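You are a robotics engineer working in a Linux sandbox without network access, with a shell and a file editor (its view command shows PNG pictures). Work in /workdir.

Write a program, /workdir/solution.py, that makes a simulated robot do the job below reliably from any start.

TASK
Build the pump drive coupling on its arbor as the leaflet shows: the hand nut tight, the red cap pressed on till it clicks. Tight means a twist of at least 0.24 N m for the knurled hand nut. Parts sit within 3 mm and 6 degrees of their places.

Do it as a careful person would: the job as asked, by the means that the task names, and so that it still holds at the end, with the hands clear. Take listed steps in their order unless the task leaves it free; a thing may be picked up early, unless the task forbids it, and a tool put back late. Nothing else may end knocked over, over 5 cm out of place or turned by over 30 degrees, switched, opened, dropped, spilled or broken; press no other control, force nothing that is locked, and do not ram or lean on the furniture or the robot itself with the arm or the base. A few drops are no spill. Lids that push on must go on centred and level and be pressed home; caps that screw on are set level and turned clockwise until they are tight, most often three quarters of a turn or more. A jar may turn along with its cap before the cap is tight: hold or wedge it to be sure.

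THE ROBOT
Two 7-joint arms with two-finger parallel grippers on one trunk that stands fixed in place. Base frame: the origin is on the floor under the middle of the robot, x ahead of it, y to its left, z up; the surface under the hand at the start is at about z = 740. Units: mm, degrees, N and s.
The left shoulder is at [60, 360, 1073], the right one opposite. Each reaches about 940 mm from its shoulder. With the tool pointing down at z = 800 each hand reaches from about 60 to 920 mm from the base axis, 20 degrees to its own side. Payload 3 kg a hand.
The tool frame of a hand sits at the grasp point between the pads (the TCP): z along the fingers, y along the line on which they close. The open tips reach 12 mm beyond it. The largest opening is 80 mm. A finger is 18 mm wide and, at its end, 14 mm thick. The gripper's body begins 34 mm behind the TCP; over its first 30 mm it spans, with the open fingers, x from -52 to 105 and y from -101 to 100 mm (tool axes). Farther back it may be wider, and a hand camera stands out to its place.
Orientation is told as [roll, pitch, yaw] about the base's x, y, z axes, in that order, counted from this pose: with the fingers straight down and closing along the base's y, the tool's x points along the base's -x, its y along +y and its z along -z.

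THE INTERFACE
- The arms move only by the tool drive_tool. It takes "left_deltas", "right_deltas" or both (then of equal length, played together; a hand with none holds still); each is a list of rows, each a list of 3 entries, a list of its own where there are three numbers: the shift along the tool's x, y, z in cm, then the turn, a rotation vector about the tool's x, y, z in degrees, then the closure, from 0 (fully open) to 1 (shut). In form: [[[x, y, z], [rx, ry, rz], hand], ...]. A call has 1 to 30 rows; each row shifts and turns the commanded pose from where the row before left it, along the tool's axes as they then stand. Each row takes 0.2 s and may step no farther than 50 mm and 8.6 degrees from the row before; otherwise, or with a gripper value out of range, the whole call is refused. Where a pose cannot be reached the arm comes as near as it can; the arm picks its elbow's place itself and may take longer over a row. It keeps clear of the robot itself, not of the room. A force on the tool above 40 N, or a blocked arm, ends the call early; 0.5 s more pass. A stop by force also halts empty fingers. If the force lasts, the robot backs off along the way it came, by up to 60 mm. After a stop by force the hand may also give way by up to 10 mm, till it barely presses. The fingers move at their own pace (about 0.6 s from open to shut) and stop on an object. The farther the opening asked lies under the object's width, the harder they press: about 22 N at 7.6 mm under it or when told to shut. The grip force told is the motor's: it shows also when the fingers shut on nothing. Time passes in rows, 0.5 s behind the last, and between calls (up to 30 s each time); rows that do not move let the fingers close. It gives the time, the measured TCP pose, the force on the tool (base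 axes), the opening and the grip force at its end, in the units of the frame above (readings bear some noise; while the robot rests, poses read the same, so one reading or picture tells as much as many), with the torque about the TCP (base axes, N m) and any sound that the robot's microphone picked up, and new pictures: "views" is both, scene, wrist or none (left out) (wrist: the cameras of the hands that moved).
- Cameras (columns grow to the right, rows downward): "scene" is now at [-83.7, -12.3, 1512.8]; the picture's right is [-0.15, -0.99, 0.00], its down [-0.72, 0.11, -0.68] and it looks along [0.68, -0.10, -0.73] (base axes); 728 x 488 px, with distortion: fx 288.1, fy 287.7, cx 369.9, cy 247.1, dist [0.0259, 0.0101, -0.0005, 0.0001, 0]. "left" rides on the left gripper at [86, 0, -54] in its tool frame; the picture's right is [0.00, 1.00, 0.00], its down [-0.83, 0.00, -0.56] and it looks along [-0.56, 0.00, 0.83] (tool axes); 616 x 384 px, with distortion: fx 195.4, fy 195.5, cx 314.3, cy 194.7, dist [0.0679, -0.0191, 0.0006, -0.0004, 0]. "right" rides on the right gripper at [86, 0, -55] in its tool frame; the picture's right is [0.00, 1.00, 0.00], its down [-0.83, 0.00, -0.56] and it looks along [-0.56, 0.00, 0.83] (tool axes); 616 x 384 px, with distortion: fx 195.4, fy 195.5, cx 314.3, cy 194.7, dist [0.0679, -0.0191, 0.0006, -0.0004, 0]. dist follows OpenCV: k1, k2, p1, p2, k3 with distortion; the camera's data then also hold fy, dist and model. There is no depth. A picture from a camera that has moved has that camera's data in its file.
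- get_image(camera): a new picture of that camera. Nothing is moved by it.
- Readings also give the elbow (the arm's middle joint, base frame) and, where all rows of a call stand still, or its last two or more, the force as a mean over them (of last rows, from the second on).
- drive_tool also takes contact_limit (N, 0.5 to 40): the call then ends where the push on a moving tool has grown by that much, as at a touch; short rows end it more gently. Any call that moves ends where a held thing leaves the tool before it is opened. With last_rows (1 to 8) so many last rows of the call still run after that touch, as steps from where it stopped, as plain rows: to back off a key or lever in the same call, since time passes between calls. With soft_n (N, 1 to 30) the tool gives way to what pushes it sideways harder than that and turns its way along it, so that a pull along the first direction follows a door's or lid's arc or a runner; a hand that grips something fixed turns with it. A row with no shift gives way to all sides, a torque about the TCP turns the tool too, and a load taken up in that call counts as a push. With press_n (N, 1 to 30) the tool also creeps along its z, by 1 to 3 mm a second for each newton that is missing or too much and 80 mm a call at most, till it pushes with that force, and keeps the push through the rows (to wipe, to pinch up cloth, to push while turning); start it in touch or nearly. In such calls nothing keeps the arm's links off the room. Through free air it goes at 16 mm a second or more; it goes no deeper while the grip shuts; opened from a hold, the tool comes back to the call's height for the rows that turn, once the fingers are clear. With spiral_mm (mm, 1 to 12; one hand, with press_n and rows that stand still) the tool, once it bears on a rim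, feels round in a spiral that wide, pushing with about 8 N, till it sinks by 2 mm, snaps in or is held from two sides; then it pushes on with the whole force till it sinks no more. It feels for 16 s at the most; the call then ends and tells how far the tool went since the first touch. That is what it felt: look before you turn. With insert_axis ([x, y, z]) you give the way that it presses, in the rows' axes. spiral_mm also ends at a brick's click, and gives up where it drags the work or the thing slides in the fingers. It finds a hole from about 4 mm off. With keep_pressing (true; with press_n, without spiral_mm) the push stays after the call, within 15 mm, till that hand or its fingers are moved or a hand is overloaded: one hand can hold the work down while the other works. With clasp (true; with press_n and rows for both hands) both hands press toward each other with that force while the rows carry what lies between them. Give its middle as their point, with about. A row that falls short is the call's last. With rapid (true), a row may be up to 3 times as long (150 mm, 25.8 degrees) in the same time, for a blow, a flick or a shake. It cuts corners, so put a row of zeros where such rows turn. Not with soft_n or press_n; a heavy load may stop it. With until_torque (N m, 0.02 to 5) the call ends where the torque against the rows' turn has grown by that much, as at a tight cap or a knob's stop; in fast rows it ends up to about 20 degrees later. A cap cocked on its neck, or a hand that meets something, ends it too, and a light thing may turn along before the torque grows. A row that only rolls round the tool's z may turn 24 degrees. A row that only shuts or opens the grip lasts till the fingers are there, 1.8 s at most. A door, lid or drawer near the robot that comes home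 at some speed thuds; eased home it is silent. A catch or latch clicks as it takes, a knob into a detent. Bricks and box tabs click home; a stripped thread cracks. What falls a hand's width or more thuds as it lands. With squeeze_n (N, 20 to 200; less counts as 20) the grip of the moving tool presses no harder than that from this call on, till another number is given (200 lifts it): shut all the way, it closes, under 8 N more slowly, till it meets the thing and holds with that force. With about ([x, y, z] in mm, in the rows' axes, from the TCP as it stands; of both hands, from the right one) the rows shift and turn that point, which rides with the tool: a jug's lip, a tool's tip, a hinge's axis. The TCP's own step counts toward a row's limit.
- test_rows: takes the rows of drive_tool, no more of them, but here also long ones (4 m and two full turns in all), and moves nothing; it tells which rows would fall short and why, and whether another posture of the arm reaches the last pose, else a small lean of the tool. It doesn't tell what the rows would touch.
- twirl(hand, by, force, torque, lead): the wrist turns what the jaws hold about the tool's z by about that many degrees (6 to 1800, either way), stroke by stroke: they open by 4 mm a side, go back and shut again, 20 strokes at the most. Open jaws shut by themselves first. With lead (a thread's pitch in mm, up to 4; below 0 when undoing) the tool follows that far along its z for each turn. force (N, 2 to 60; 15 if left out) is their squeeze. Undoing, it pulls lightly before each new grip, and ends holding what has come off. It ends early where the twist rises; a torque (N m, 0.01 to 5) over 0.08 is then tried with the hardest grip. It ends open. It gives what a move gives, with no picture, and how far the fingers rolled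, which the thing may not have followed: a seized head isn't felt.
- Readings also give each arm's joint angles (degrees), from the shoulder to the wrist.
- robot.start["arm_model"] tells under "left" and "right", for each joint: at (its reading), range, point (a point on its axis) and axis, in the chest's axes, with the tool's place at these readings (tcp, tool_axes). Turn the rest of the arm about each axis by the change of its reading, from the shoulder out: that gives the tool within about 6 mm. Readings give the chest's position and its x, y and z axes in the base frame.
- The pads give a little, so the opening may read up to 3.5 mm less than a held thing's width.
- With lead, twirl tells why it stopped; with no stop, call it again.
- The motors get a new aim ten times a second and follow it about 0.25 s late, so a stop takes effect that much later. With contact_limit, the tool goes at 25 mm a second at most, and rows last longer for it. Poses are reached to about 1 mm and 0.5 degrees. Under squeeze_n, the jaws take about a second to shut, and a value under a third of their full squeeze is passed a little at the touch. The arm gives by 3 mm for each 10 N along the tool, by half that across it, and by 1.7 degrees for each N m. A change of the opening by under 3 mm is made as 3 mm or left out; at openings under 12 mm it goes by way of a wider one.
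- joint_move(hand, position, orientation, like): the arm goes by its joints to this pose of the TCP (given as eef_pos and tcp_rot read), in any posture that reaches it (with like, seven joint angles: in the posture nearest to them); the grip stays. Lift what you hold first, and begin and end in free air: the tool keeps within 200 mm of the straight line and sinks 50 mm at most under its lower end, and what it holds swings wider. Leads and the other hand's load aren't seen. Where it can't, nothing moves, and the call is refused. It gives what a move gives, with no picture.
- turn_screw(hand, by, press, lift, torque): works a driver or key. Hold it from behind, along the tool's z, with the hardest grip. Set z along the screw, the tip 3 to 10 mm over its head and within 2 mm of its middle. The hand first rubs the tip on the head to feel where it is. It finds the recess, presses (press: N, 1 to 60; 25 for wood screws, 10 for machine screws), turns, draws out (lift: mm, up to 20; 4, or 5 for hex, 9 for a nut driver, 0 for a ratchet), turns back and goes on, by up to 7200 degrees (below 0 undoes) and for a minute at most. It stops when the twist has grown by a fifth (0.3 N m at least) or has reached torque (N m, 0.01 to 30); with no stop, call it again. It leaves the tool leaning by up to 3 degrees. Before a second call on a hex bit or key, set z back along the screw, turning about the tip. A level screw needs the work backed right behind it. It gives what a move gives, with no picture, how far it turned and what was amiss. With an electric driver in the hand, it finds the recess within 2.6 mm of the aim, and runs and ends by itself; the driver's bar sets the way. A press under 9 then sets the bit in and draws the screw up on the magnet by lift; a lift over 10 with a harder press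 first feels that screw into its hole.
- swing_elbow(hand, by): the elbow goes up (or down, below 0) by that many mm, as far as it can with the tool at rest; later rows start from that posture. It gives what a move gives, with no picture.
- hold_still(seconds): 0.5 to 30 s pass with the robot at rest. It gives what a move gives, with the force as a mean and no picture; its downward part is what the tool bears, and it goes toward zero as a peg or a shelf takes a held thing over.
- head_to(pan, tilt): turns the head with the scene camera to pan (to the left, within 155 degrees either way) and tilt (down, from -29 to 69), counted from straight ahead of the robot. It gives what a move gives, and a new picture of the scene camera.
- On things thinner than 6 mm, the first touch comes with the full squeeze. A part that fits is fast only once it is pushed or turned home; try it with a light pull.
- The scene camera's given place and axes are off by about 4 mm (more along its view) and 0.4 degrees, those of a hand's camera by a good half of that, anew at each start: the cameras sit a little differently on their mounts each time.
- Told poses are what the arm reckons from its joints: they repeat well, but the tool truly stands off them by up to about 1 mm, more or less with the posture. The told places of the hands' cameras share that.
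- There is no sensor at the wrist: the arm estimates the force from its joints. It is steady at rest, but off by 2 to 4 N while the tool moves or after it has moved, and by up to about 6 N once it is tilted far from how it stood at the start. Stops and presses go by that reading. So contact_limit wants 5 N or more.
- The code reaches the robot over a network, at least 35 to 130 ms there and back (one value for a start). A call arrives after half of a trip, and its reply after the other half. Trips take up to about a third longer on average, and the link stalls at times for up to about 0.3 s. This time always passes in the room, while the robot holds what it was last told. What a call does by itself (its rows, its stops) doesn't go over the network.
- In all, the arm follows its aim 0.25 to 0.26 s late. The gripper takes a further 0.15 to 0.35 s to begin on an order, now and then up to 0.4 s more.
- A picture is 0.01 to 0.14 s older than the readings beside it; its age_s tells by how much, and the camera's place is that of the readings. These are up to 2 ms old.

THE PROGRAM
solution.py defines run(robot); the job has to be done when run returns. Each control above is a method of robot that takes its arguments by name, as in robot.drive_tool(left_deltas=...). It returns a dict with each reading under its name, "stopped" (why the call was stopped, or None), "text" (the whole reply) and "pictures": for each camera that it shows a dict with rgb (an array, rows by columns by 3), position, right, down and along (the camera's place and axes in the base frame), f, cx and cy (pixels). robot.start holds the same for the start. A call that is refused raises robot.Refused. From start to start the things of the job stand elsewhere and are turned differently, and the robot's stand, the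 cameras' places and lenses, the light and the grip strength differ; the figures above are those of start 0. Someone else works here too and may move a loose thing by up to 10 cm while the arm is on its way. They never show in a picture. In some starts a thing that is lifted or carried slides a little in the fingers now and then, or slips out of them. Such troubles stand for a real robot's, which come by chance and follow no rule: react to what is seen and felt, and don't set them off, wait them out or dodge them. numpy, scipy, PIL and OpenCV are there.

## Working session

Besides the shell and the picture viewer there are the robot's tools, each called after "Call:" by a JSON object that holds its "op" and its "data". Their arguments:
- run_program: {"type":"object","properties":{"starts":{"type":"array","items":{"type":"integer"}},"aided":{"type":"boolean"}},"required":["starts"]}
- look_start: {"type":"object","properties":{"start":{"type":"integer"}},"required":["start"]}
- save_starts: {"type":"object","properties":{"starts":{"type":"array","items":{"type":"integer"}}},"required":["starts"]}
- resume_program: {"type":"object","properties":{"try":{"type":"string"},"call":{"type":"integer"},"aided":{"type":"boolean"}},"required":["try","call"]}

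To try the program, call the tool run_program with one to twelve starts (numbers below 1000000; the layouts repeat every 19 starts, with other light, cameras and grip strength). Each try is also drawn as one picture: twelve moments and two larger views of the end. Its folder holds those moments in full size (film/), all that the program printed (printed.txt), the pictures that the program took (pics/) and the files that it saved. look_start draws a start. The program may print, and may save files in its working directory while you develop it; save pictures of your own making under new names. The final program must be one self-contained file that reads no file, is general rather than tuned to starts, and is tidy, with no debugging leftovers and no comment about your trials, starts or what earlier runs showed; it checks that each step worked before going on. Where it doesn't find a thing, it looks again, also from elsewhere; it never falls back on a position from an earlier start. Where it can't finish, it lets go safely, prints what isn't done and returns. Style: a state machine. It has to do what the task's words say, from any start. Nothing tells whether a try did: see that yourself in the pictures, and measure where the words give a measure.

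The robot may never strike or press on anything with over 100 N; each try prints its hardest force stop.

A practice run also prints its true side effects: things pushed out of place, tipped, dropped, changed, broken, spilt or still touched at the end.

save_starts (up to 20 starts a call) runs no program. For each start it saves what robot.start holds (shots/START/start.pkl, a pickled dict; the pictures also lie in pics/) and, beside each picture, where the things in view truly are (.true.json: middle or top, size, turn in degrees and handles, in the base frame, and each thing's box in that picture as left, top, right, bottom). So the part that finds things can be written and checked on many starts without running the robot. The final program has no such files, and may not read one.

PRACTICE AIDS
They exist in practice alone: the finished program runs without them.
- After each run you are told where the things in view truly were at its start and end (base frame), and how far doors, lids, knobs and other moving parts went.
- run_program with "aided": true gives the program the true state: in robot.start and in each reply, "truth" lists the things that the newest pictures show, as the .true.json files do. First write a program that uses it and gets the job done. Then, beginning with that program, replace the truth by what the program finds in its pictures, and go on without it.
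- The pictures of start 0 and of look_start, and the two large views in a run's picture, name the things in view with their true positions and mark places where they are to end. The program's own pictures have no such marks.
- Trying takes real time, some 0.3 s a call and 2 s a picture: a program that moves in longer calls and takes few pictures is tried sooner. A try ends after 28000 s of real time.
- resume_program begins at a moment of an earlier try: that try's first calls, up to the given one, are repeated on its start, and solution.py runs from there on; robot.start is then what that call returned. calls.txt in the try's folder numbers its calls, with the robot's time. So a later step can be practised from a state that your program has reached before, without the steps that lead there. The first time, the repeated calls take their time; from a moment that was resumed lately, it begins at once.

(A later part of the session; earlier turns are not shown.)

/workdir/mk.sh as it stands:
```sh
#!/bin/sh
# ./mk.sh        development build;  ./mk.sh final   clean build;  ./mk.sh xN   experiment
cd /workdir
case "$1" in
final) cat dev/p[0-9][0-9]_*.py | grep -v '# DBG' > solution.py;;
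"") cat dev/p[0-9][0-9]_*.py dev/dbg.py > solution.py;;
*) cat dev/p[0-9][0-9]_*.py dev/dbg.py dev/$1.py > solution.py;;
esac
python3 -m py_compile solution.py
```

Call:
{"op": "run_program", "data": {"starts": [163,164,165,166,167,168,169,170,171,172,173,174]}}

```text
start 163: the program ran to its end; ended at 878 s after 395 calls; force stops 0; side effects: none; picture: runs/051_start163/film.png
truly, at the start (base frame, mm): drive pin middle [704.0, -29.0, 762.0], turned 41.0 degrees; coupling bush middle [769.0, -357.0, 757.0], turned 140.0 degrees; drive pin middle [470.0, 168.0, 762.0], turned 115.0 degrees; coupling bush middle [488.0, -398.0, 757.0], turned -65.0 degrees; drive pin middle [479.0, 120.0, 762.0], turned 13.0 degrees; coupling bush middle [548.0, -100.0, 757.0], turned -122.0 degrees; drive pin middle [743.0, -39.0, 762.0], turned -3.0 degrees; coupling bush middle [634.0, -130.0, 757.0], turned -106.0 degrees; square-bore drive hub middle [612.0, 173.0, 753.0], turned -67.0 degrees; spacer collar middle [536.0, 298.0, 745.0], turned -18.0 degrees; pump-side hub middle [701.0, -240.0, 756.0], turned 91.0 degrees; thrust washer middle [600.0, -324.0, 754.0], turned -89.0 degrees; knurled hand nut middle [706.0, -382.0, 748.0], turned 7.0 degrees; thread guard cap middle [447.0, -50.0, 747.0], turned -125.0 degrees; pin rack middle [725.0, 240.0, 750.0], turned -90.0 degrees; washer stand middle [600.0, -324.0, 746.0], turned -89.0 degrees
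truly, at the end (base frame, mm): drive pin middle [609.0, -41.0, 788.0], turned 98.0 degrees; coupling bush middle [609.0, -41.0, 793.0], turned -75.0 degrees; drive pin middle [661.0, -41.0, 788.0], turned -14.0 degrees; coupling bush middle [661.0, -41.0, 793.0], turned -135.0 degrees; drive pin middle [661.0, 11.0, 788.0], turned 112.0 degrees; coupling bush middle [661.0, 11.0, 793.0], turned 84.0 degrees; drive pin middle [609.0, 11.0, 788.0], turned -42.0 degrees; coupling bush middle [609.0, 11.0, 793.0], turned -87.0 degrees; square-bore drive hub middle [635.0, -15.0, 777.0], turned -90.0 degrees; spacer collar middle [635.0, -15.0, 795.0], turned -89.0 degrees; pump-side hub middle [635.0, -15.0, 816.0], turned 91.0 degrees; thrust washer middle [635.0, -15.0, 834.0], turned 14.0 degrees; knurled hand nut middle [635.0, -15.0, 844.0], turned -16.0 degrees; thread guard cap middle [635.0, -15.0, 863.0], turned -128.0 degrees
The coupling is built.

start 164: the program ran to its end; ended at 977 s after 430 calls; force stops 0; side effects: none; picture: runs/051_start164/film.png
truly, at the start (base frame, mm): drive pin middle [530.0, 138.0, 762.0], turned 31.0 degrees; coupling bush middle [769.0, 13.0, 757.0], turned -113.0 degrees; drive pin middle [663.0, 320.0, 762.0], turned 141.0 degrees; coupling bush middle [706.0, -284.0, 757.0], turned 126.0 degrees; drive pin middle [669.0, -104.0, 762.0], turned -137.0 degrees; coupling bush middle [883.0, -339.0, 757.0], turned -160.0 degrees; drive pin middle [770.0, 335.0, 762.0], turned -8.0 degrees; coupling bush middle [781.0, -288.0, 757.0], turned -108.0 degrees; square-bore drive hub middle [466.0, 15.0, 753.0], turned 65.0 degrees; spacer collar middle [840.0, 254.0, 745.0], turned 27.0 degrees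; pump-side hub middle [602.0, -198.0, 756.0], turned 31.0 degrees; thrust washer middle [506.0, -327.0, 754.0], turned -68.0 degrees; knurled hand nut middle [735.0, -152.0, 748.0], turned -122.0 degrees; thread guard cap middle [648.0, 149.0, 747.0], turned 102.0 degrees; pin rack middle [725.0, 240.0, 750.0], turned -90.0 degrees; inlet dust cap middle [565.0, 560.0, 748.0], turned -90.0 degrees
truly, at the end (base frame, mm): drive pin middle [661.0, 11.0, 788.0], turned 126.0 degrees; coupling bush middle [661.0, 11.0, 793.0], turned 102.0 degrees; drive pin middle [608.0, -41.0, 788.0], turned 64.0 degrees; coupling bush middle [661.0, -41.0, 793.0], turned 26.0 degrees; coupling bush middle [609.0, -41.0, 793.0], turned -149.0 degrees; drive pin middle [609.0, 11.0, 788.0], turned -86.0 degrees; coupling bush middle [609.0, 11.0, 793.0], turned -139.0 degrees; square-bore drive hub middle [635.0, -15.0, 777.0], turned 89.0 degrees; pump-side hub middle [635.0, -15.0, 816.0], turned -180.0 degrees; thrust washer middle [635.0, -16.0, 834.0], turned 16.0 degrees; knurled hand nut middle [635.0, -15.0, 844.0], turned -98.0 degrees; thread guard cap middle [635.0, -15.0, 863.0], turned 148.0 degrees
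The bush could not be taken where it was seen; looking again.
The coupling is built.

start 165: the program ran to its end; ended at 994 s after 450 calls; force stops 0; side effects: none; picture: runs/051_start165/film.png
truly, at the start (base frame, mm): drive pin middle [604.0, 165.0, 762.0], turned -94.0 degrees; coupling bush middle [652.0, -508.0, 757.0], turned 112.0 degrees; drive pin middle [724.0, 254.0, 762.0], turned -11.0 degrees; coupling bush middle [836.0, -330.0, 757.0], turned -161.0 degrees; drive pin middle [703.0, 51.0, 762.0], turned 105.0 degrees; coupling bush middle [663.0, -424.0, 757.0], turned 119.0 degrees; drive pin middle [944.0, 265.0, 762.0], turned 176.0 degrees; coupling bush middle [856.0, -451.0, 757.0], turned -130.0 degrees; square-bore drive hub middle [521.0, 38.0, 753.0], turned 163.0 degrees; spacer collar middle [686.0, 386.0, 745.0], turned 132.0 degrees; pump-side hub middle [740.0, -214.0, 756.0], turned -129.0 degrees; thrust washer middle [498.0, -351.0, 754.0], turned -74.0 degrees; knurled hand nut middle [798.0, -49.0, 748.0], turned 24.0 degrees; thread guard cap middle [847.0, 76.0, 747.0], turned 50.0 degrees; inlet dust cap middle [615.0, 510.0, 748.0], turned -90.0 degrees; washer stand middle [498.0, -351.0, 746.0], turned -74.0 degrees
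truly, at the end (base frame, mm): drive pin middle [711.0, -91.0, 788.0], turned 25.0 degrees; coupling bush middle [711.0, -39.0, 793.0], turned 158.0 degrees; drive pin middle [711.0, -39.0, 788.0], turned 17.0 degrees; coupling bush middle [659.0, -39.0, 793.0], turned -167.0 degrees; drive pin middle [659.0, -91.0, 788.0], turned 64.0 degrees; coupling bush middle [711.0, -91.0, 793.0], turned 35.0 degrees; drive pin middle [659.0, -39.0, 788.0], turned -154.0 degrees; coupling bush middle [659.0, -91.0, 793.0], turned -60.0 degrees; square-bore drive hub middle [685.0, -65.0, 777.0], turned 180.0 degrees; pump-side hub middle [685.0, -65.0, 816.0], turned -90.0 degrees; knurled hand nut middle [685.0, -65.0, 844.0], turned -143.0 degrees; thread guard cap middle [685.0, -65.0, 863.0], turned 60.0 degrees
The pin could not be taken where it was seen; looking again.
The bush has slipped out of the fingers; looking for it.
The cap could not be taken where it was seen; looking again.
The coupling is built.

start 166: the program ran to its end; ended at 771 s after 348 calls; force stops 0; side effects: none; picture: runs/051_start166/film.png
truly, at the start (base frame, mm): drive pin middle [598.0, 249.0, 762.0], turned 0.0 degrees; coupling bush middle [604.0, -311.0, 757.0], turned -33.0 degrees; drive pin middle [557.0, 193.0, 762.0], turned 49.0 degrees; coupling bush middle [749.0, -92.0, 757.0], turned 58.0 degrees; drive pin middle [764.0, 25.0, 762.0], turned -1.0 degrees; coupling bush middle [703.0, -422.0, 757.0], turned 88.0 degrees; drive pin middle [500.0, 372.0, 762.0], turned 55.0 degrees; coupling bush middle [681.0, -230.0, 757.0], turned -159.0 degrees; square-bore drive hub middle [824.0, 344.0, 753.0], turned -101.0 degrees; spacer collar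 middle [449.0, 206.0, 745.0], turned -87.0 degrees; pump-side hub middle [778.0, -309.0, 756.0], turned -5.0 degrees; thrust washer middle [597.0, -176.0, 754.0], turned -98.0 degrees; knurled hand nut middle [524.0, 22.0, 748.0], turned -84.0 degrees; thread guard cap middle [777.0, 78.0, 747.0], turned 91.0 degrees; washer stand middle [597.0, -176.0, 746.0], turned -98.0 degrees; pin rack middle [725.0, 290.0, 750.0], turned -90.0 degrees
truly, at the end (base frame, mm): drive pin middle [609.0, 9.0, 788.0], turned -59.0 degrees; coupling bush middle [662.0, 10.0, 793.0], turned -114.0 degrees; coupling bush middle [610.0, 8.0, 793.0], turned 112.0 degrees; drive pin middle [609.0, 61.0, 788.0], turned -50.0 degrees; coupling bush middle [661.0, 62.0, 793.0], turned 79.0 degrees; drive pin middle [661.0, 62.0, 788.0], turned 124.0 degrees; coupling bush middle [608.0, 61.0, 793.0], turned -84.0 degrees; square-bore drive hub middle [635.0, 35.0, 777.0], turned -179.0 degrees; pump-side hub middle [635.0, 35.0, 816.0], turned 2.0 degrees; thrust washer middle [635.0, 36.0, 834.0], turned 16.0 degrees; knurled hand nut middle [635.0, 35.0, 844.0], turned 146.0 degrees; thread guard cap middle [635.0, 35.0, 863.0], turned 36.0 degrees
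The coupling is built.

start 167: the program ran to its end; ended at 880 s after 400 calls; force stops 0; side effects: none; picture: runs/051_start167/film.png
truly, at the start (base frame, mm): drive pin middle [792.0, 210.0, 762.0], turned 116.0 degrees; coupling bush middle [947.0, -373.0, 757.0], turned 55.0 degrees; drive pin middle [599.0, 58.0, 762.0], turned 175.0 degrees; coupling bush middle [772.0, -88.0, 757.0], turned -95.0 degrees; drive pin middle [658.0, 37.0, 762.0], turned 34.0 degrees; coupling bush middle [782.0, -398.0, 757.0], turned 39.0 degrees; drive pin middle [621.0, 210.0, 762.0], turned 173.0 degrees; coupling bush middle [633.0, -304.0, 757.0], turned -100.0 degrees; square-bore drive hub middle [430.0, 45.0, 753.0], turned -76.0 degrees; spacer collar middle [427.0, 156.0, 745.0], turned -160.0 degrees; pump-side hub middle [487.0, -281.0, 756.0], turned -149.0 degrees; thrust washer middle [578.0, -457.0, 754.0], turned -85.0 degrees; knurled hand nut middle [760.0, -160.0, 748.0], turned -105.0 degrees; thread guard cap middle [783.0, 140.0, 747.0], turned -88.0 degrees; inlet dust cap middle [565.0, 460.0, 748.0], turned -90.0 degrees; inlet dust cap middle [625.0, 460.0, 748.0], turned -90.0 degrees
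truly, at the end (base frame, mm): drive pin middle [609.0, -141.0, 788.0], turned 166.0 degrees; coupling bush middle [609.0, -141.0, 793.0], turned 119.0 degrees; drive pin middle [661.0, -88.0, 788.0], turned 97.0 degrees; coupling bush middle [609.0, -89.0, 793.0], turned -124.0 degrees; drive pin middle [662.0, -141.0, 788.0], turned -146.0 degrees; coupling bush middle [662.0, -141.0, 793.0], turned -91.0 degrees; drive pin middle [609.0, -89.0, 788.0], turned 25.0 degrees; coupling bush middle [661.0, -88.0, 793.0], turned -121.0 degrees; square-bore drive hub middle [635.0, -115.0, 777.0], turned -90.0 degrees; pump-side hub middle [635.0, -115.0, 816.0], turned -89.0 degrees; thrust washer middle [635.0, -115.0, 834.0], turned 20.0 degrees; knurled hand nut middle [635.0, -115.0, 844.0], turned -133.0 degrees; thread guard cap middle [635.0, -115.0, 863.0], turned -65.0 degrees
The coupling is built.

start 168: the program ran to its end; ended at 905 s after 396 calls; force stops 0; side effects: none; picture: runs/051_start168/film.png
truly, at the start (base frame, mm): drive pin middle [723.0, 279.0, 762.0], turned -76.0 degrees; coupling bush middle [756.0, -73.0, 757.0], turned 10.0 degrees; drive pin middle [542.0, 52.0, 762.0], turned -79.0 degrees; coupling bush middle [655.0, -90.0, 757.0], turned -90.0 degrees; drive pin middle [792.0, 38.0, 762.0], turned 155.0 degrees; coupling bush middle [759.0, -293.0, 757.0], turned 180.0 degrees; drive pin middle [597.0, 378.0, 762.0], turned -100.0 degrees; coupling bush middle [820.0, -138.0, 757.0], turned -127.0 degrees; square-bore drive hub middle [634.0, 275.0, 753.0], turned 92.0 degrees; spacer collar middle [503.0, 398.0, 745.0], turned 159.0 degrees; pump-side hub middle [555.0, -107.0, 756.0],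 turned -118.0 degrees; thrust washer middle [674.0, -199.0, 754.0], turned -103.0 degrees; knurled hand nut middle [755.0, -213.0, 748.0], turned 140.0 degrees; thread guard cap middle [837.0, 338.0, 747.0], turned -104.0 degrees; washer stand middle [674.0, -199.0, 746.0], turned -103.0 degrees; pin rack middle [775.0, 340.0, 750.0], turned -90.0 degrees
truly, at the end (base frame, mm): coupling bush middle [659.0, 111.0, 793.0], turned 20.0 degrees; drive pin middle [658.0, 59.0, 788.0], turned -149.0 degrees; coupling bush middle [711.0, 111.0, 793.0], turned 128.0 degrees; drive pin middle [659.0, 111.0, 788.0], turned 114.0 degrees; coupling bush middle [711.0, 59.0, 793.0], turned 31.0 degrees; drive pin middle [711.0, 111.0, 788.0], turned -33.0 degrees; coupling bush middle [659.0, 59.0, 793.0], turned -78.0 degrees; square-bore drive hub middle [685.0, 85.0, 777.0], turned 89.0 degrees; pump-side hub middle [685.0, 85.0, 816.0], turned -89.0 degrees; thrust washer middle [686.0, 85.0, 834.0], turned 11.0 degrees; knurled hand nut middle [685.0, 85.0, 844.0], turned 91.0 degrees; thread guard cap middle [685.0, 85.0, 863.0], turned -167.0 degrees
The coupling is built.

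start 169: the program ran to its end; ended at 923 s after 394 calls; force stops 0; side effects: none; picture: runs/051_start169/film.png
truly, at the start (base frame, mm): drive pin middle [638.0, 253.0, 762.0], turned 82.0 degrees; coupling bush middle [685.0, -204.0, 757.0], turned -152.0 degrees; drive pin middle [720.0, -44.0, 762.0], turned 178.0 degrees; coupling bush middle [777.0, -193.0, 757.0], turned -64.0 degrees; drive pin middle [763.0, 58.0, 762.0], turned 113.0 degrees; coupling bush middle [456.0, 131.0, 757.0], turned 170.0 degrees; drive pin middle [752.0, 125.0, 762.0], turned 115.0 degrees; coupling bush middle [764.0, -353.0, 757.0], turned 166.0 degrees; square-bore drive hub middle [377.0, 244.0, 753.0], turned 165.0 degrees; spacer collar middle [798.0, 336.0, 745.0], turned -65.0 degrees; pump-side hub middle [617.0, -72.0, 756.0], turned 11.0 degrees; thrust washer middle [536.0, -204.0, 754.0], turned -123.0 degrees; knurled hand nut middle [834.0, -306.0, 748.0], turned -22.0 degrees; thread guard cap middle [767.0, 181.0, 747.0], turned -9.0 degrees; washer stand middle [536.0, -204.0, 746.0], turned -123.0 degrees; coupling leaflet middle [915.0, 74.0, 873.0], turned -88.0 degrees
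truly, at the end (base frame, mm): coupling bush middle [661.0, 111.0, 793.0], turned 92.0 degrees; drive pin middle [609.0, 112.0, 788.0], turned 168.0 degrees; coupling bush middle [609.0, 59.0, 793.0], turned -13.0 degrees; drive pin middle [609.0, 59.0, 788.0], turned 143.0 degrees; coupling bush middle [661.0, 59.0, 793.0], turned -149.0 degrees; drive pin middle [662.0, 111.0, 788.0], turned -76.0 degrees; coupling bush middle [609.0, 112.0, 793.0], turned -123.0 degrees; square-bore drive hub middle [635.0, 85.0, 777.0], turned 90.0 degrees; pump-side hub middle [635.0, 85.0, 816.0], turned 89.0 degrees; thrust washer middle [635.0, 84.0, 834.0], turned -170.0 degrees; knurled hand nut middle [635.0, 85.0, 844.0], turned -67.0 degrees; thread guard cap middle [635.0, 85.0, 863.0], turned -74.0 degrees
The collar could not be taken where it was seen; looking again.
The coupling is built.

start 170: the program ran to its end; ended at 878 s after 393 calls; force stops 0; side effects: none; picture: runs/051_start170/film.png
truly, at the start (base frame, mm): drive pin middle [770.0, 67.0, 762.0], turned 137.0 degrees; coupling bush middle [696.0, -172.0, 757.0], turned 147.0 degrees; drive pin middle [505.0, 301.0, 762.0], turned -44.0 degrees; coupling bush middle [761.0, -360.0, 757.0], turned -108.0 degrees; drive pin middle [728.0, 237.0, 762.0], turned 58.0 degrees; coupling bush middle [762.0, 27.0, 757.0], turned -179.0 degrees; drive pin middle [632.0, -103.0, 762.0], turned -107.0 degrees; coupling bush middle [887.0, -396.0, 757.0], turned 5.0 degrees; square-bore drive hub middle [888.0, 323.0, 753.0], turned 85.0 degrees; spacer collar middle [660.0, 318.0, 745.0], turned 88.0 degrees; pump-side hub middle [420.0, -174.0, 756.0], turned -118.0 degrees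; thrust washer middle [668.0, -283.0, 754.0], turned -121.0 degrees; knurled hand nut middle [539.0, -205.0, 748.0], turned -96.0 degrees; thread guard cap middle [717.0, 327.0, 747.0], turned -114.0 degrees; washer stand middle [668.0, -283.0, 746.0], turned -121.0 degrees
truly, at the end (base frame, mm): drive pin middle [658.0, 11.0, 788.0], turned 56.0 degrees; coupling bush middle [711.0, -41.0, 793.0], turned 60.0 degrees; drive pin middle [711.0, 12.0, 788.0], turned 35.0 degrees; coupling bush middle [711.0, 12.0, 793.0], turned -128.0 degrees; drive pin middle [659.0, -41.0, 788.0], turned -62.0 degrees; coupling bush middle [659.0, -41.0, 793.0], turned -153.0 degrees; drive pin middle [711.0, -41.0, 788.0], turned 134.0 degrees; coupling bush middle [658.0, 11.0, 793.0], turned -60.0 degrees; square-bore drive hub middle [685.0, -15.0, 777.0], turned -180.0 degrees; pump-side hub middle [685.0, -15.0, 816.0], turned -89.0 degrees; thrust washer middle [685.0, -15.0, 834.0], turned -16.0 degrees; knurled hand nut middle [685.0, -15.0, 844.0], turned -137.0 degrees; thread guard cap middle [685.0, -15.0, 863.0], turned -176.0 degrees
The drive hub could not be taken where it was seen; looking again.
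The coupling is built.

start 171: the program ran to its end; ended at 864 s after 394 calls; force stops 0; side effects: none; picture: runs/051_start171/film.png
truly, at the start (base frame, mm): drive pin middle [761.0, -117.0, 762.0], turned -132.0 degrees; coupling bush middle [554.0, -218.0, 757.0], turned 105.0 degrees; drive pin middle [662.0, 15.0, 762.0], turned -90.0 degrees; coupling bush middle [749.0, -57.0, 757.0], turned 65.0 degrees; drive pin middle [627.0, 174.0, 762.0], turned -58.0 degrees; coupling bush middle [827.0, -422.0, 757.0], turned -90.0 degrees; drive pin middle [464.0, -88.0, 762.0], turned -160.0 degrees; coupling bush middle [486.0, -396.0, 757.0], turned -148.0 degrees; square-bore drive hub middle [557.0, 62.0, 753.0], turned 66.0 degrees; spacer collar middle [639.0, 235.0, 745.0], turned 168.0 degrees; pump-side hub middle [682.0, -439.0, 756.0], turned -179.0 degrees; thrust washer middle [642.0, -346.0, 754.0], turned -85.0 degrees; knurled hand nut middle [661.0, -275.0, 748.0], turned 8.0 degrees; thread guard cap middle [785.0, 229.0, 747.0], turned -105.0 degrees; washer stand middle [642.0, -346.0, 746.0], turned -85.0 degrees; pin rack middle [725.0, 140.0, 750.0], turned -90.0 degrees
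truly, at the end (base frame, mm): drive pin middle [609.0, -89.0, 788.0], turned -146.0 degrees; coupling bush middle [661.0, -141.0, 793.0], turned 44.0 degrees; coupling bush middle [609.0, -89.0, 793.0], turned -165.0 degrees; drive pin middle [609.0, -141.0, 788.0], turned -146.0 degrees; coupling bush middle [609.0, -141.0, 793.0], turned 64.0 degrees; drive pin middle [661.0, -89.0, 788.0], turned 147.0 degrees; coupling bush middle [661.0, -89.0, 793.0], turned -157.0 degrees; square-bore drive hub middle [635.0, -115.0, 777.0], turned 0.0 degrees; pump-side hub middle [635.0, -115.0, 816.0], turned 179.0 degrees; thrust washer middle [635.0, -115.0, 834.0], turned 8.0 degrees; knurled hand nut middle [635.0, -115.0, 844.0], turned -35.0 degrees; thread guard cap middle [635.0, -115.0, 863.0], turned -168.0 degrees
The coupling is built.

start 172: the program ran to its end; ended at 897 s after 392 calls; force stops 0; side effects: none; picture: runs/051_start172/film.png
truly, at the start (base frame, mm): drive pin middle [668.0, 287.0, 762.0], turned 124.0 degrees; coupling bush middle [602.0, -383.0, 757.0], turned 82.0 degrees; drive pin middle [727.0, 101.0, 762.0], turned 77.0 degrees; coupling bush middle [765.0, 42.0, 757.0], turned 19.0 degrees; drive pin middle [391.0, 250.0, 762.0], turned 34.0 degrees; coupling bush middle [596.0, -103.0, 757.0], turned 10.0 degrees; drive pin middle [797.0, 278.0, 762.0], turned -138.0 degrees; coupling bush middle [720.0, -79.0, 757.0], turned -109.0 degrees; square-bore drive hub middle [523.0, 192.0, 753.0], turned -150.0 degrees; spacer collar middle [514.0, -18.0, 745.0], turned -149.0 degrees; pump-side hub middle [713.0, -210.0, 756.0], turned 161.0 degrees; thrust washer middle [487.0, -248.0, 754.0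], turned -95.0 degrees; knurled hand nut middle [494.0, -135.0, 748.0], turned -141.0 degrees; thread guard cap middle [626.0, 216.0, 747.0], turned -179.0 degrees; washer stand middle [487.0, -248.0, 746.0], turned -95.0 degrees
truly, at the end (base frame, mm): coupling bush middle [609.0, 61.0, 793.0], turned 149.0 degrees; drive pin middle [609.0, 9.0, 788.0], turned 107.0 degrees; coupling bush middle [661.0, 62.0, 793.0], turned -172.0 degrees; drive pin middle [661.0, 62.0, 788.0], turned 124.0 degrees; coupling bush middle [662.0, 10.0, 793.0], turned -89.0 degrees; drive pin middle [609.0, 61.0, 788.0], turned 62.0 degrees; coupling bush middle [609.0, 9.0, 793.0], turned -34.0 degrees; square-bore drive hub middle [635.0, 36.0, 777.0], turned -180.0 degrees; pump-side hub middle [635.0, 35.0, 816.0], turned -179.0 degrees; thrust washer middle [635.0, 35.0, 834.0], turned 10.0 degrees; knurled hand nut middle [635.0, 35.0, 844.0], turned 149.0 degrees; thread guard cap middle [635.0, 35.0, 863.0], turned 164.0 degrees
The nut has slipped out of the fingers; looking for it.
The coupling is built.

start 173: the program ran to its end; ended at 936 s after 416 calls; force stops 0; side effects: none; picture: runs/051_start173/film.png
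truly, at the start (base frame, mm): drive pin middle [757.0, 47.0, 762.0], turned 89.0 degrees; coupling bush middle [680.0, -341.0, 757.0], turned -133.0 degrees; drive pin middle [756.0, 13.0, 762.0], turned -37.0 degrees; coupling bush middle [573.0, -290.0, 757.0], turned -111.0 degrees; drive pin middle [570.0, 137.0, 762.0], turned 133.0 degrees; coupling bush middle [789.0, -252.0, 757.0], turned 0.0 degrees; drive pin middle [788.0, 124.0, 762.0], turned -86.0 degrees; coupling bush middle [783.0, -379.0, 757.0], turned -70.0 degrees; square-bore drive hub middle [836.0, 267.0, 753.0], turned -60.0 degrees; spacer collar middle [590.0, 83.0, 745.0], turned -165.0 degrees; pump-side hub middle [428.0, -91.0, 756.0], turned -134.0 degrees; thrust washer middle [501.0, -370.0, 754.0], turned -60.0 degrees; knurled hand nut middle [658.0, -278.0, 748.0], turned 156.0 degrees; thread guard cap middle [454.0, 85.0, 747.0], turned 34.0 degrees; pin rack middle [725.0, 190.0, 750.0], turned -90.0 degrees; washer stand middle [501.0, -370.0, 746.0], turned -60.0 degrees
truly, at the end (base frame, mm): drive pin middle [661.0, -91.0, 788.0], turned 150.0 degrees; coupling bush middle [662.0, -90.0, 793.0], turned 104.0 degrees; drive pin middle [609.0, -91.0, 788.0], turned 12.0 degrees; coupling bush middle [661.0, -38.0, 793.0], turned -149.0 degrees; drive pin middle [661.0, -38.0, 788.0], turned -151.0 degrees; coupling bush middle [609.0, -91.0, 793.0], turned 165.0 degrees; drive pin middle [608.0, -39.0, 788.0], turned -156.0 degrees; coupling bush middle [608.0, -39.0, 793.0], turned -50.0 degrees; square-bore drive hub middle [635.0, -65.0, 777.0], turned 1.0 degrees; spacer collar middle [635.0, -65.0, 795.0], turned 175.0 degrees; pump-side hub middle [635.0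, -65.0, 816.0], turned -90.0 degrees; thrust washer middle [635.0, -65.0, 834.0], turned 12.0 degrees; knurled hand nut middle [635.0, -65.0, 844.0], turned 94.0 degrees; thread guard cap middle [635.0, -65.0, 863.0], turned 20.0 degrees
The drive hub could not be taken where it was seen; looking again.
The pin has slipped out of the fingers; looking for it.
The coupling is built.

start 174: the program ran to its end; ended at 873 s after 379 calls; force stops 0; side effects: none; picture: runs/051_start174/film.png
truly, at the start (base frame, mm): drive pin middle [632.0, 63.0, 762.0], turned -21.0 degrees; coupling bush middle [772.0, -164.0, 757.0], turned -131.0 degrees; drive pin middle [701.0, 61.0, 762.0], turned -102.0 degrees; coupling bush middle [708.0, -290.0, 757.0], turned 6.0 degrees; drive pin middle [574.0, 355.0, 762.0], turned 177.0 degrees; coupling bush middle [795.0, -344.0, 757.0], turned 18.0 degrees; drive pin middle [631.0, 101.0, 762.0], turned 66.0 degrees; coupling bush middle [791.0, -412.0, 757.0], turned -135.0 degrees; square-bore drive hub middle [524.0, 30.0, 753.0], turned 54.0 degrees; spacer collar middle [543.0, 244.0, 745.0], turned 135.0 degrees; pump-side hub middle [515.0, -211.0, 756.0], turned -157.0 degrees; thrust washer middle [702.0, -420.0, 754.0], turned -76.0 degrees; knurled hand nut middle [743.0, -227.0, 748.0], turned 120.0 degrees; thread guard cap middle [665.0, 132.0, 747.0], turned -151.0 degrees; washer stand middle [702.0, -420.0, 746.0], turned -76.0 degrees; pin rack middle [775.0, 190.0, 750.0], turned -90.0 degrees
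truly, at the end (base frame, mm): drive pin middle [712.0, -90.0, 788.0], turned 159.0 degrees; coupling bush middle [660.0, -91.0, 793.0], turned -66.0 degrees; drive pin middle [659.0, -39.0, 788.0], turned -131.0 degrees; coupling bush middle [712.0, -90.0, 793.0], turned -123.0 degrees; drive pin middle [711.0, -38.0, 788.0], turned -102.0 degrees; coupling bush middle [658.0, -39.0, 793.0], turned 43.0 degrees; coupling bush middle [711.0, -38.0, 793.0], turned 147.0 degrees; square-bore drive hub middle [685.0, -65.0, 777.0], turned 1.0 degrees; pump-side hub middle [685.0, -65.0, 816.0], turned -89.0 degrees; thrust washer middle [685.0, -65.0, 834.0], turned 15.0 degrees; knurled hand nut middle [685.0, -65.0, 844.0], turned 79.0 degrees; thread guard cap middle [685.0, -65.0, 863.0], turned 172.0 degrees
The coupling is built.
```

```bash
cd /workdir; ls runs/051_start163; tail -32 runs/051_start163/calls.txt | cut -c1-260; for d in runs/051*; do echo $d $(grep -c -i "until_torque" $d/calls.txt) $(grep -i -c snap $d/calls.txt); done
```

```text
calls.txt
film
film.png
pics
printed.txt
solution.py
364 829.1 s drive_tool
365 830.3 s drive_tool
366 834.3 s drive_tool
367 836.1 s drive_tool
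368 837.1 s drive_tool
369 838.2 s drive_tool
370 839.4 s drive_tool
371 841.1 s drive_tool
372 842.0 s drive_tool
373 843.0 s drive_tool
374 844.8 s drive_tool
375 844.9 s get_image
376 845.6 s test_rows
377 848.8 s drive_tool
378 848.9 s get_image
379 851.0 s drive_tool
380 851.1 s get_image
381 853.4 s drive_tool
382 854.6 s drive_tool
383 855.5 s drive_tool
384 855.7 s test_rows
385 859.5 s drive_tool
386 861.9 s drive_tool
387 862.0 s get_image
388 863.6 s drive_tool
389 866.7 s drive_tool
390 868.3 s drive_tool
391 869.9 s drive_tool
392 871.5 s drive_tool
393 873.2 s drive_tool
394 873.3 s get_image
395 878.2 s drive_tool
runs/051_start163 0 0
runs/051_start164 0 0
runs/051_start165 0 0
runs/051_start166 0 0
runs/051_start167 0 0
runs/051_start168 0 0
runs/051_start169 0 0
runs/051_start170 0 0
runs/051_start171 0 0
runs/051_start172 0 0
runs/051_start173 0 0
runs/051_start174 0 0
```

View /workdir/runs/051_start165/film.png

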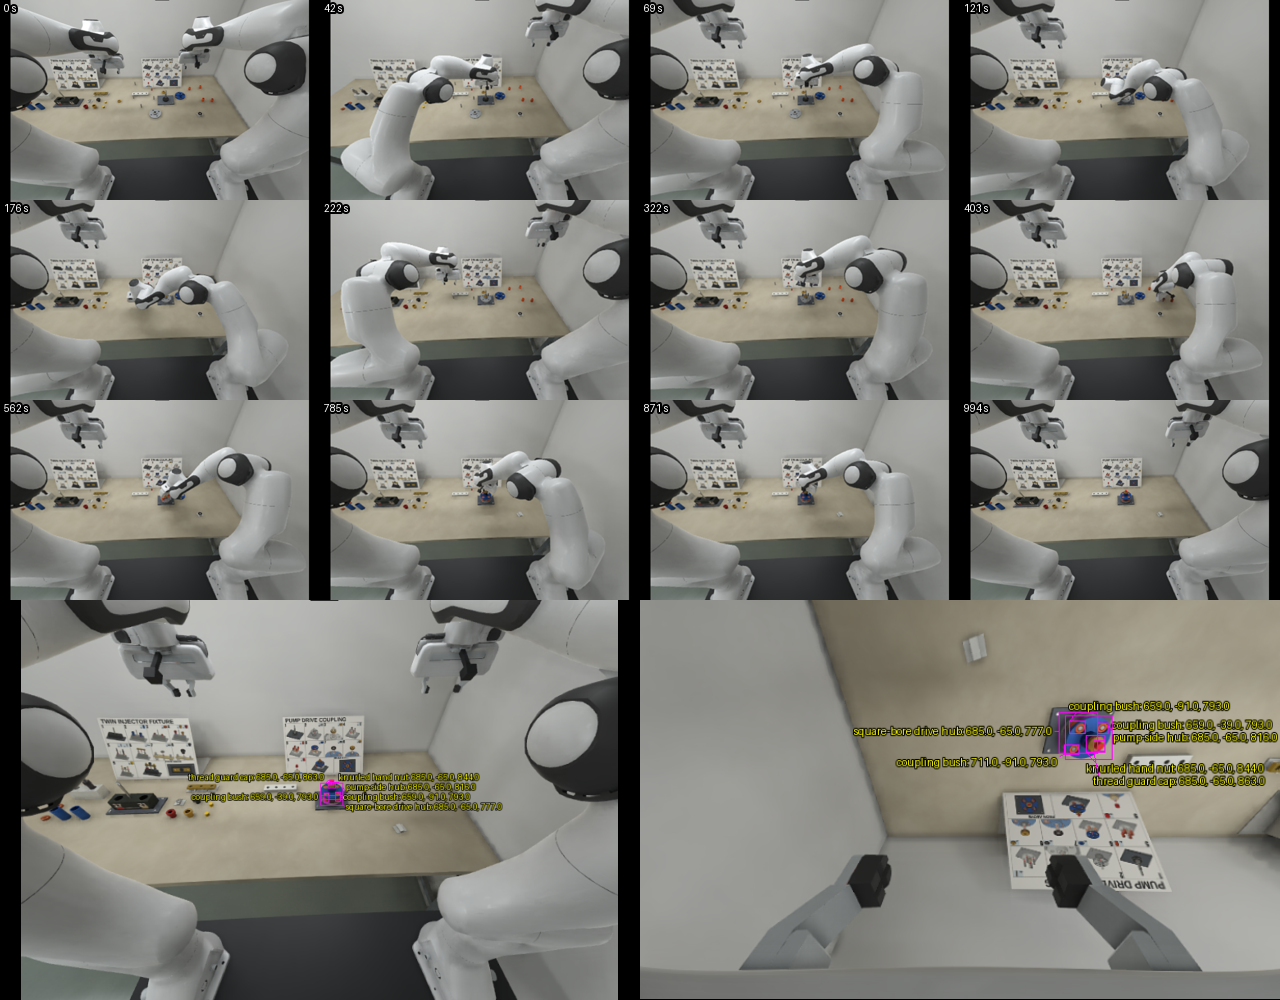

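```bash
cd /workdir; ./mk.sh; cat dev/dbg.py | head -70; cat dev/an.sh
```

```text
import pickle,builtins
def log(*a): builtins.print(*a,file=open('log.txt','a'))
np.set_printoptions(precision=2,suppress=True,linewidth=200)
NM={'square-bore drive hub':'drive hub','spacer collar':'collar','drive pin':'pin','coupling bush':'bush','pump-side hub':'pump hub','thrust washer':'washer','knurled hand nut':'nut','thread guard cap':'cap'}
class Spy:
    def __init__(s,r): s._r=r; s.n=0; s.start=r.start; s.Refused=r.Refused; s.last=r.start; s.tag=''; s.note={}; s.seen={}
    def __getattr__(s,k):
        f=getattr(s._r,k)
        def g(**a):
            r=f(**a); s.n+=1
            if k=='get_image':
                pickle.dump(dict(pic=r['pictures'][a['camera']],last={x:y for x,y in s.last.items() if x!='pictures'},truth=r.get('truth'),h=a['camera'],**s.note),open(f"v{s.n:03d}_{a['camera'][0]}_{s.tag}.pkl",'wb'))
                log(f'   pic {s.n}')
                s.truth=r.get('truth')
                for t in s.truth or []: s.seen[t['name'],tuple(t['centre'])]=t
            elif k=='test_rows':
                if 'every row is in reach' not in r['text']: log('   TEST',r['text'][:150].replace('would fall short',''))
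            else:
                s.last=r
                if 'thud' in r['text'] or 'left the tool' in r['text']: s.seen={}; log('   DROP at',r['left_eef_pos'],r['right_eef_pos'])
                extra=[l for l in r['text'].split('\n') if not l.startswith(('left','right','chest','head','time_s','truth','stops so far'))]
                if extra: log(f'   [{s.n}]',' | '.join(extra)[:330].replace('the force on the tool','F').replace("the commanded pose now lies on the row's line, as far along as the tool got",'..'))
            return r
        return g
def show(a,tag=''):
    print(f'[{a.robot.n}]',tag,a.pose.p,'rot',rotvec(a.pose.R@a.aim.pose.R.T),'F',a.force,'T',a.torque,'w',a.width,a.reply[a.name+'_finger_force'])

NM.update({'pin rack':'pin rack','washer stand':'washer stand','coupling leaflet':'leaflet'})
def note(*a):
    log(*[np.round(x,2) if isinstance(x,(float,np.ndarray)) else x for x in a])
def dbg_truth(job,pose,kind=None):
    kind=kind or job.kind; T=[t for t in getattr(job.robot,'truth',None) or [] if NM.get(t['name'])==kind.name]
    if not T: return ''
    c=pose.out([0,0,kind.height/2]); t=min(T,key=lambda t:norm(t['centre']-c))
    return f"err {np.round(c-t['centre'],1)} tilt {t['tilt']}"+(f" yaw {wrap(pose.yaw-t['yaw']-90,kind.period):.1f}" if kind.period else '')
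def dbg_stock(job):
    keep=getattr(job.robot,'truth',None); job.robot.truth=list(job.robot.seen.values())
    for t in job.tall[:1]+job.holders+job.loose: note('   stock',t.kind.name,t.pose.p,round(t.pose.yaw),t.support,dbg_truth(job,t.pose,t.kind))
    for t in job.robot.truth:
        if t['tilt']>5: note('   TILTED',t)
    job.robot.seen={}; job.robot.truth=keep
#!/bin/sh
for d in runs/$1; do python3 dev/tl.py $(basename $d) 9000 | grep -v "^#[a-z ]* \(FIND_ARBOR \)\?g([^)]*) \(p([^)]*) \)\?\(sp>[-0-9.]* \)\?insp $" | grep -v "^#None\|^#nut g([^)]*) insp insp nut True [^A-Z]*$" | sed 's/ T(pin \[[^]]*\] 180)//g; s/ T(bush \[[^]]*\] 180)//g' | cut -c1-${2:-500}; grep -q "snap" $d/log.txt || echo NOSNAP; done
```

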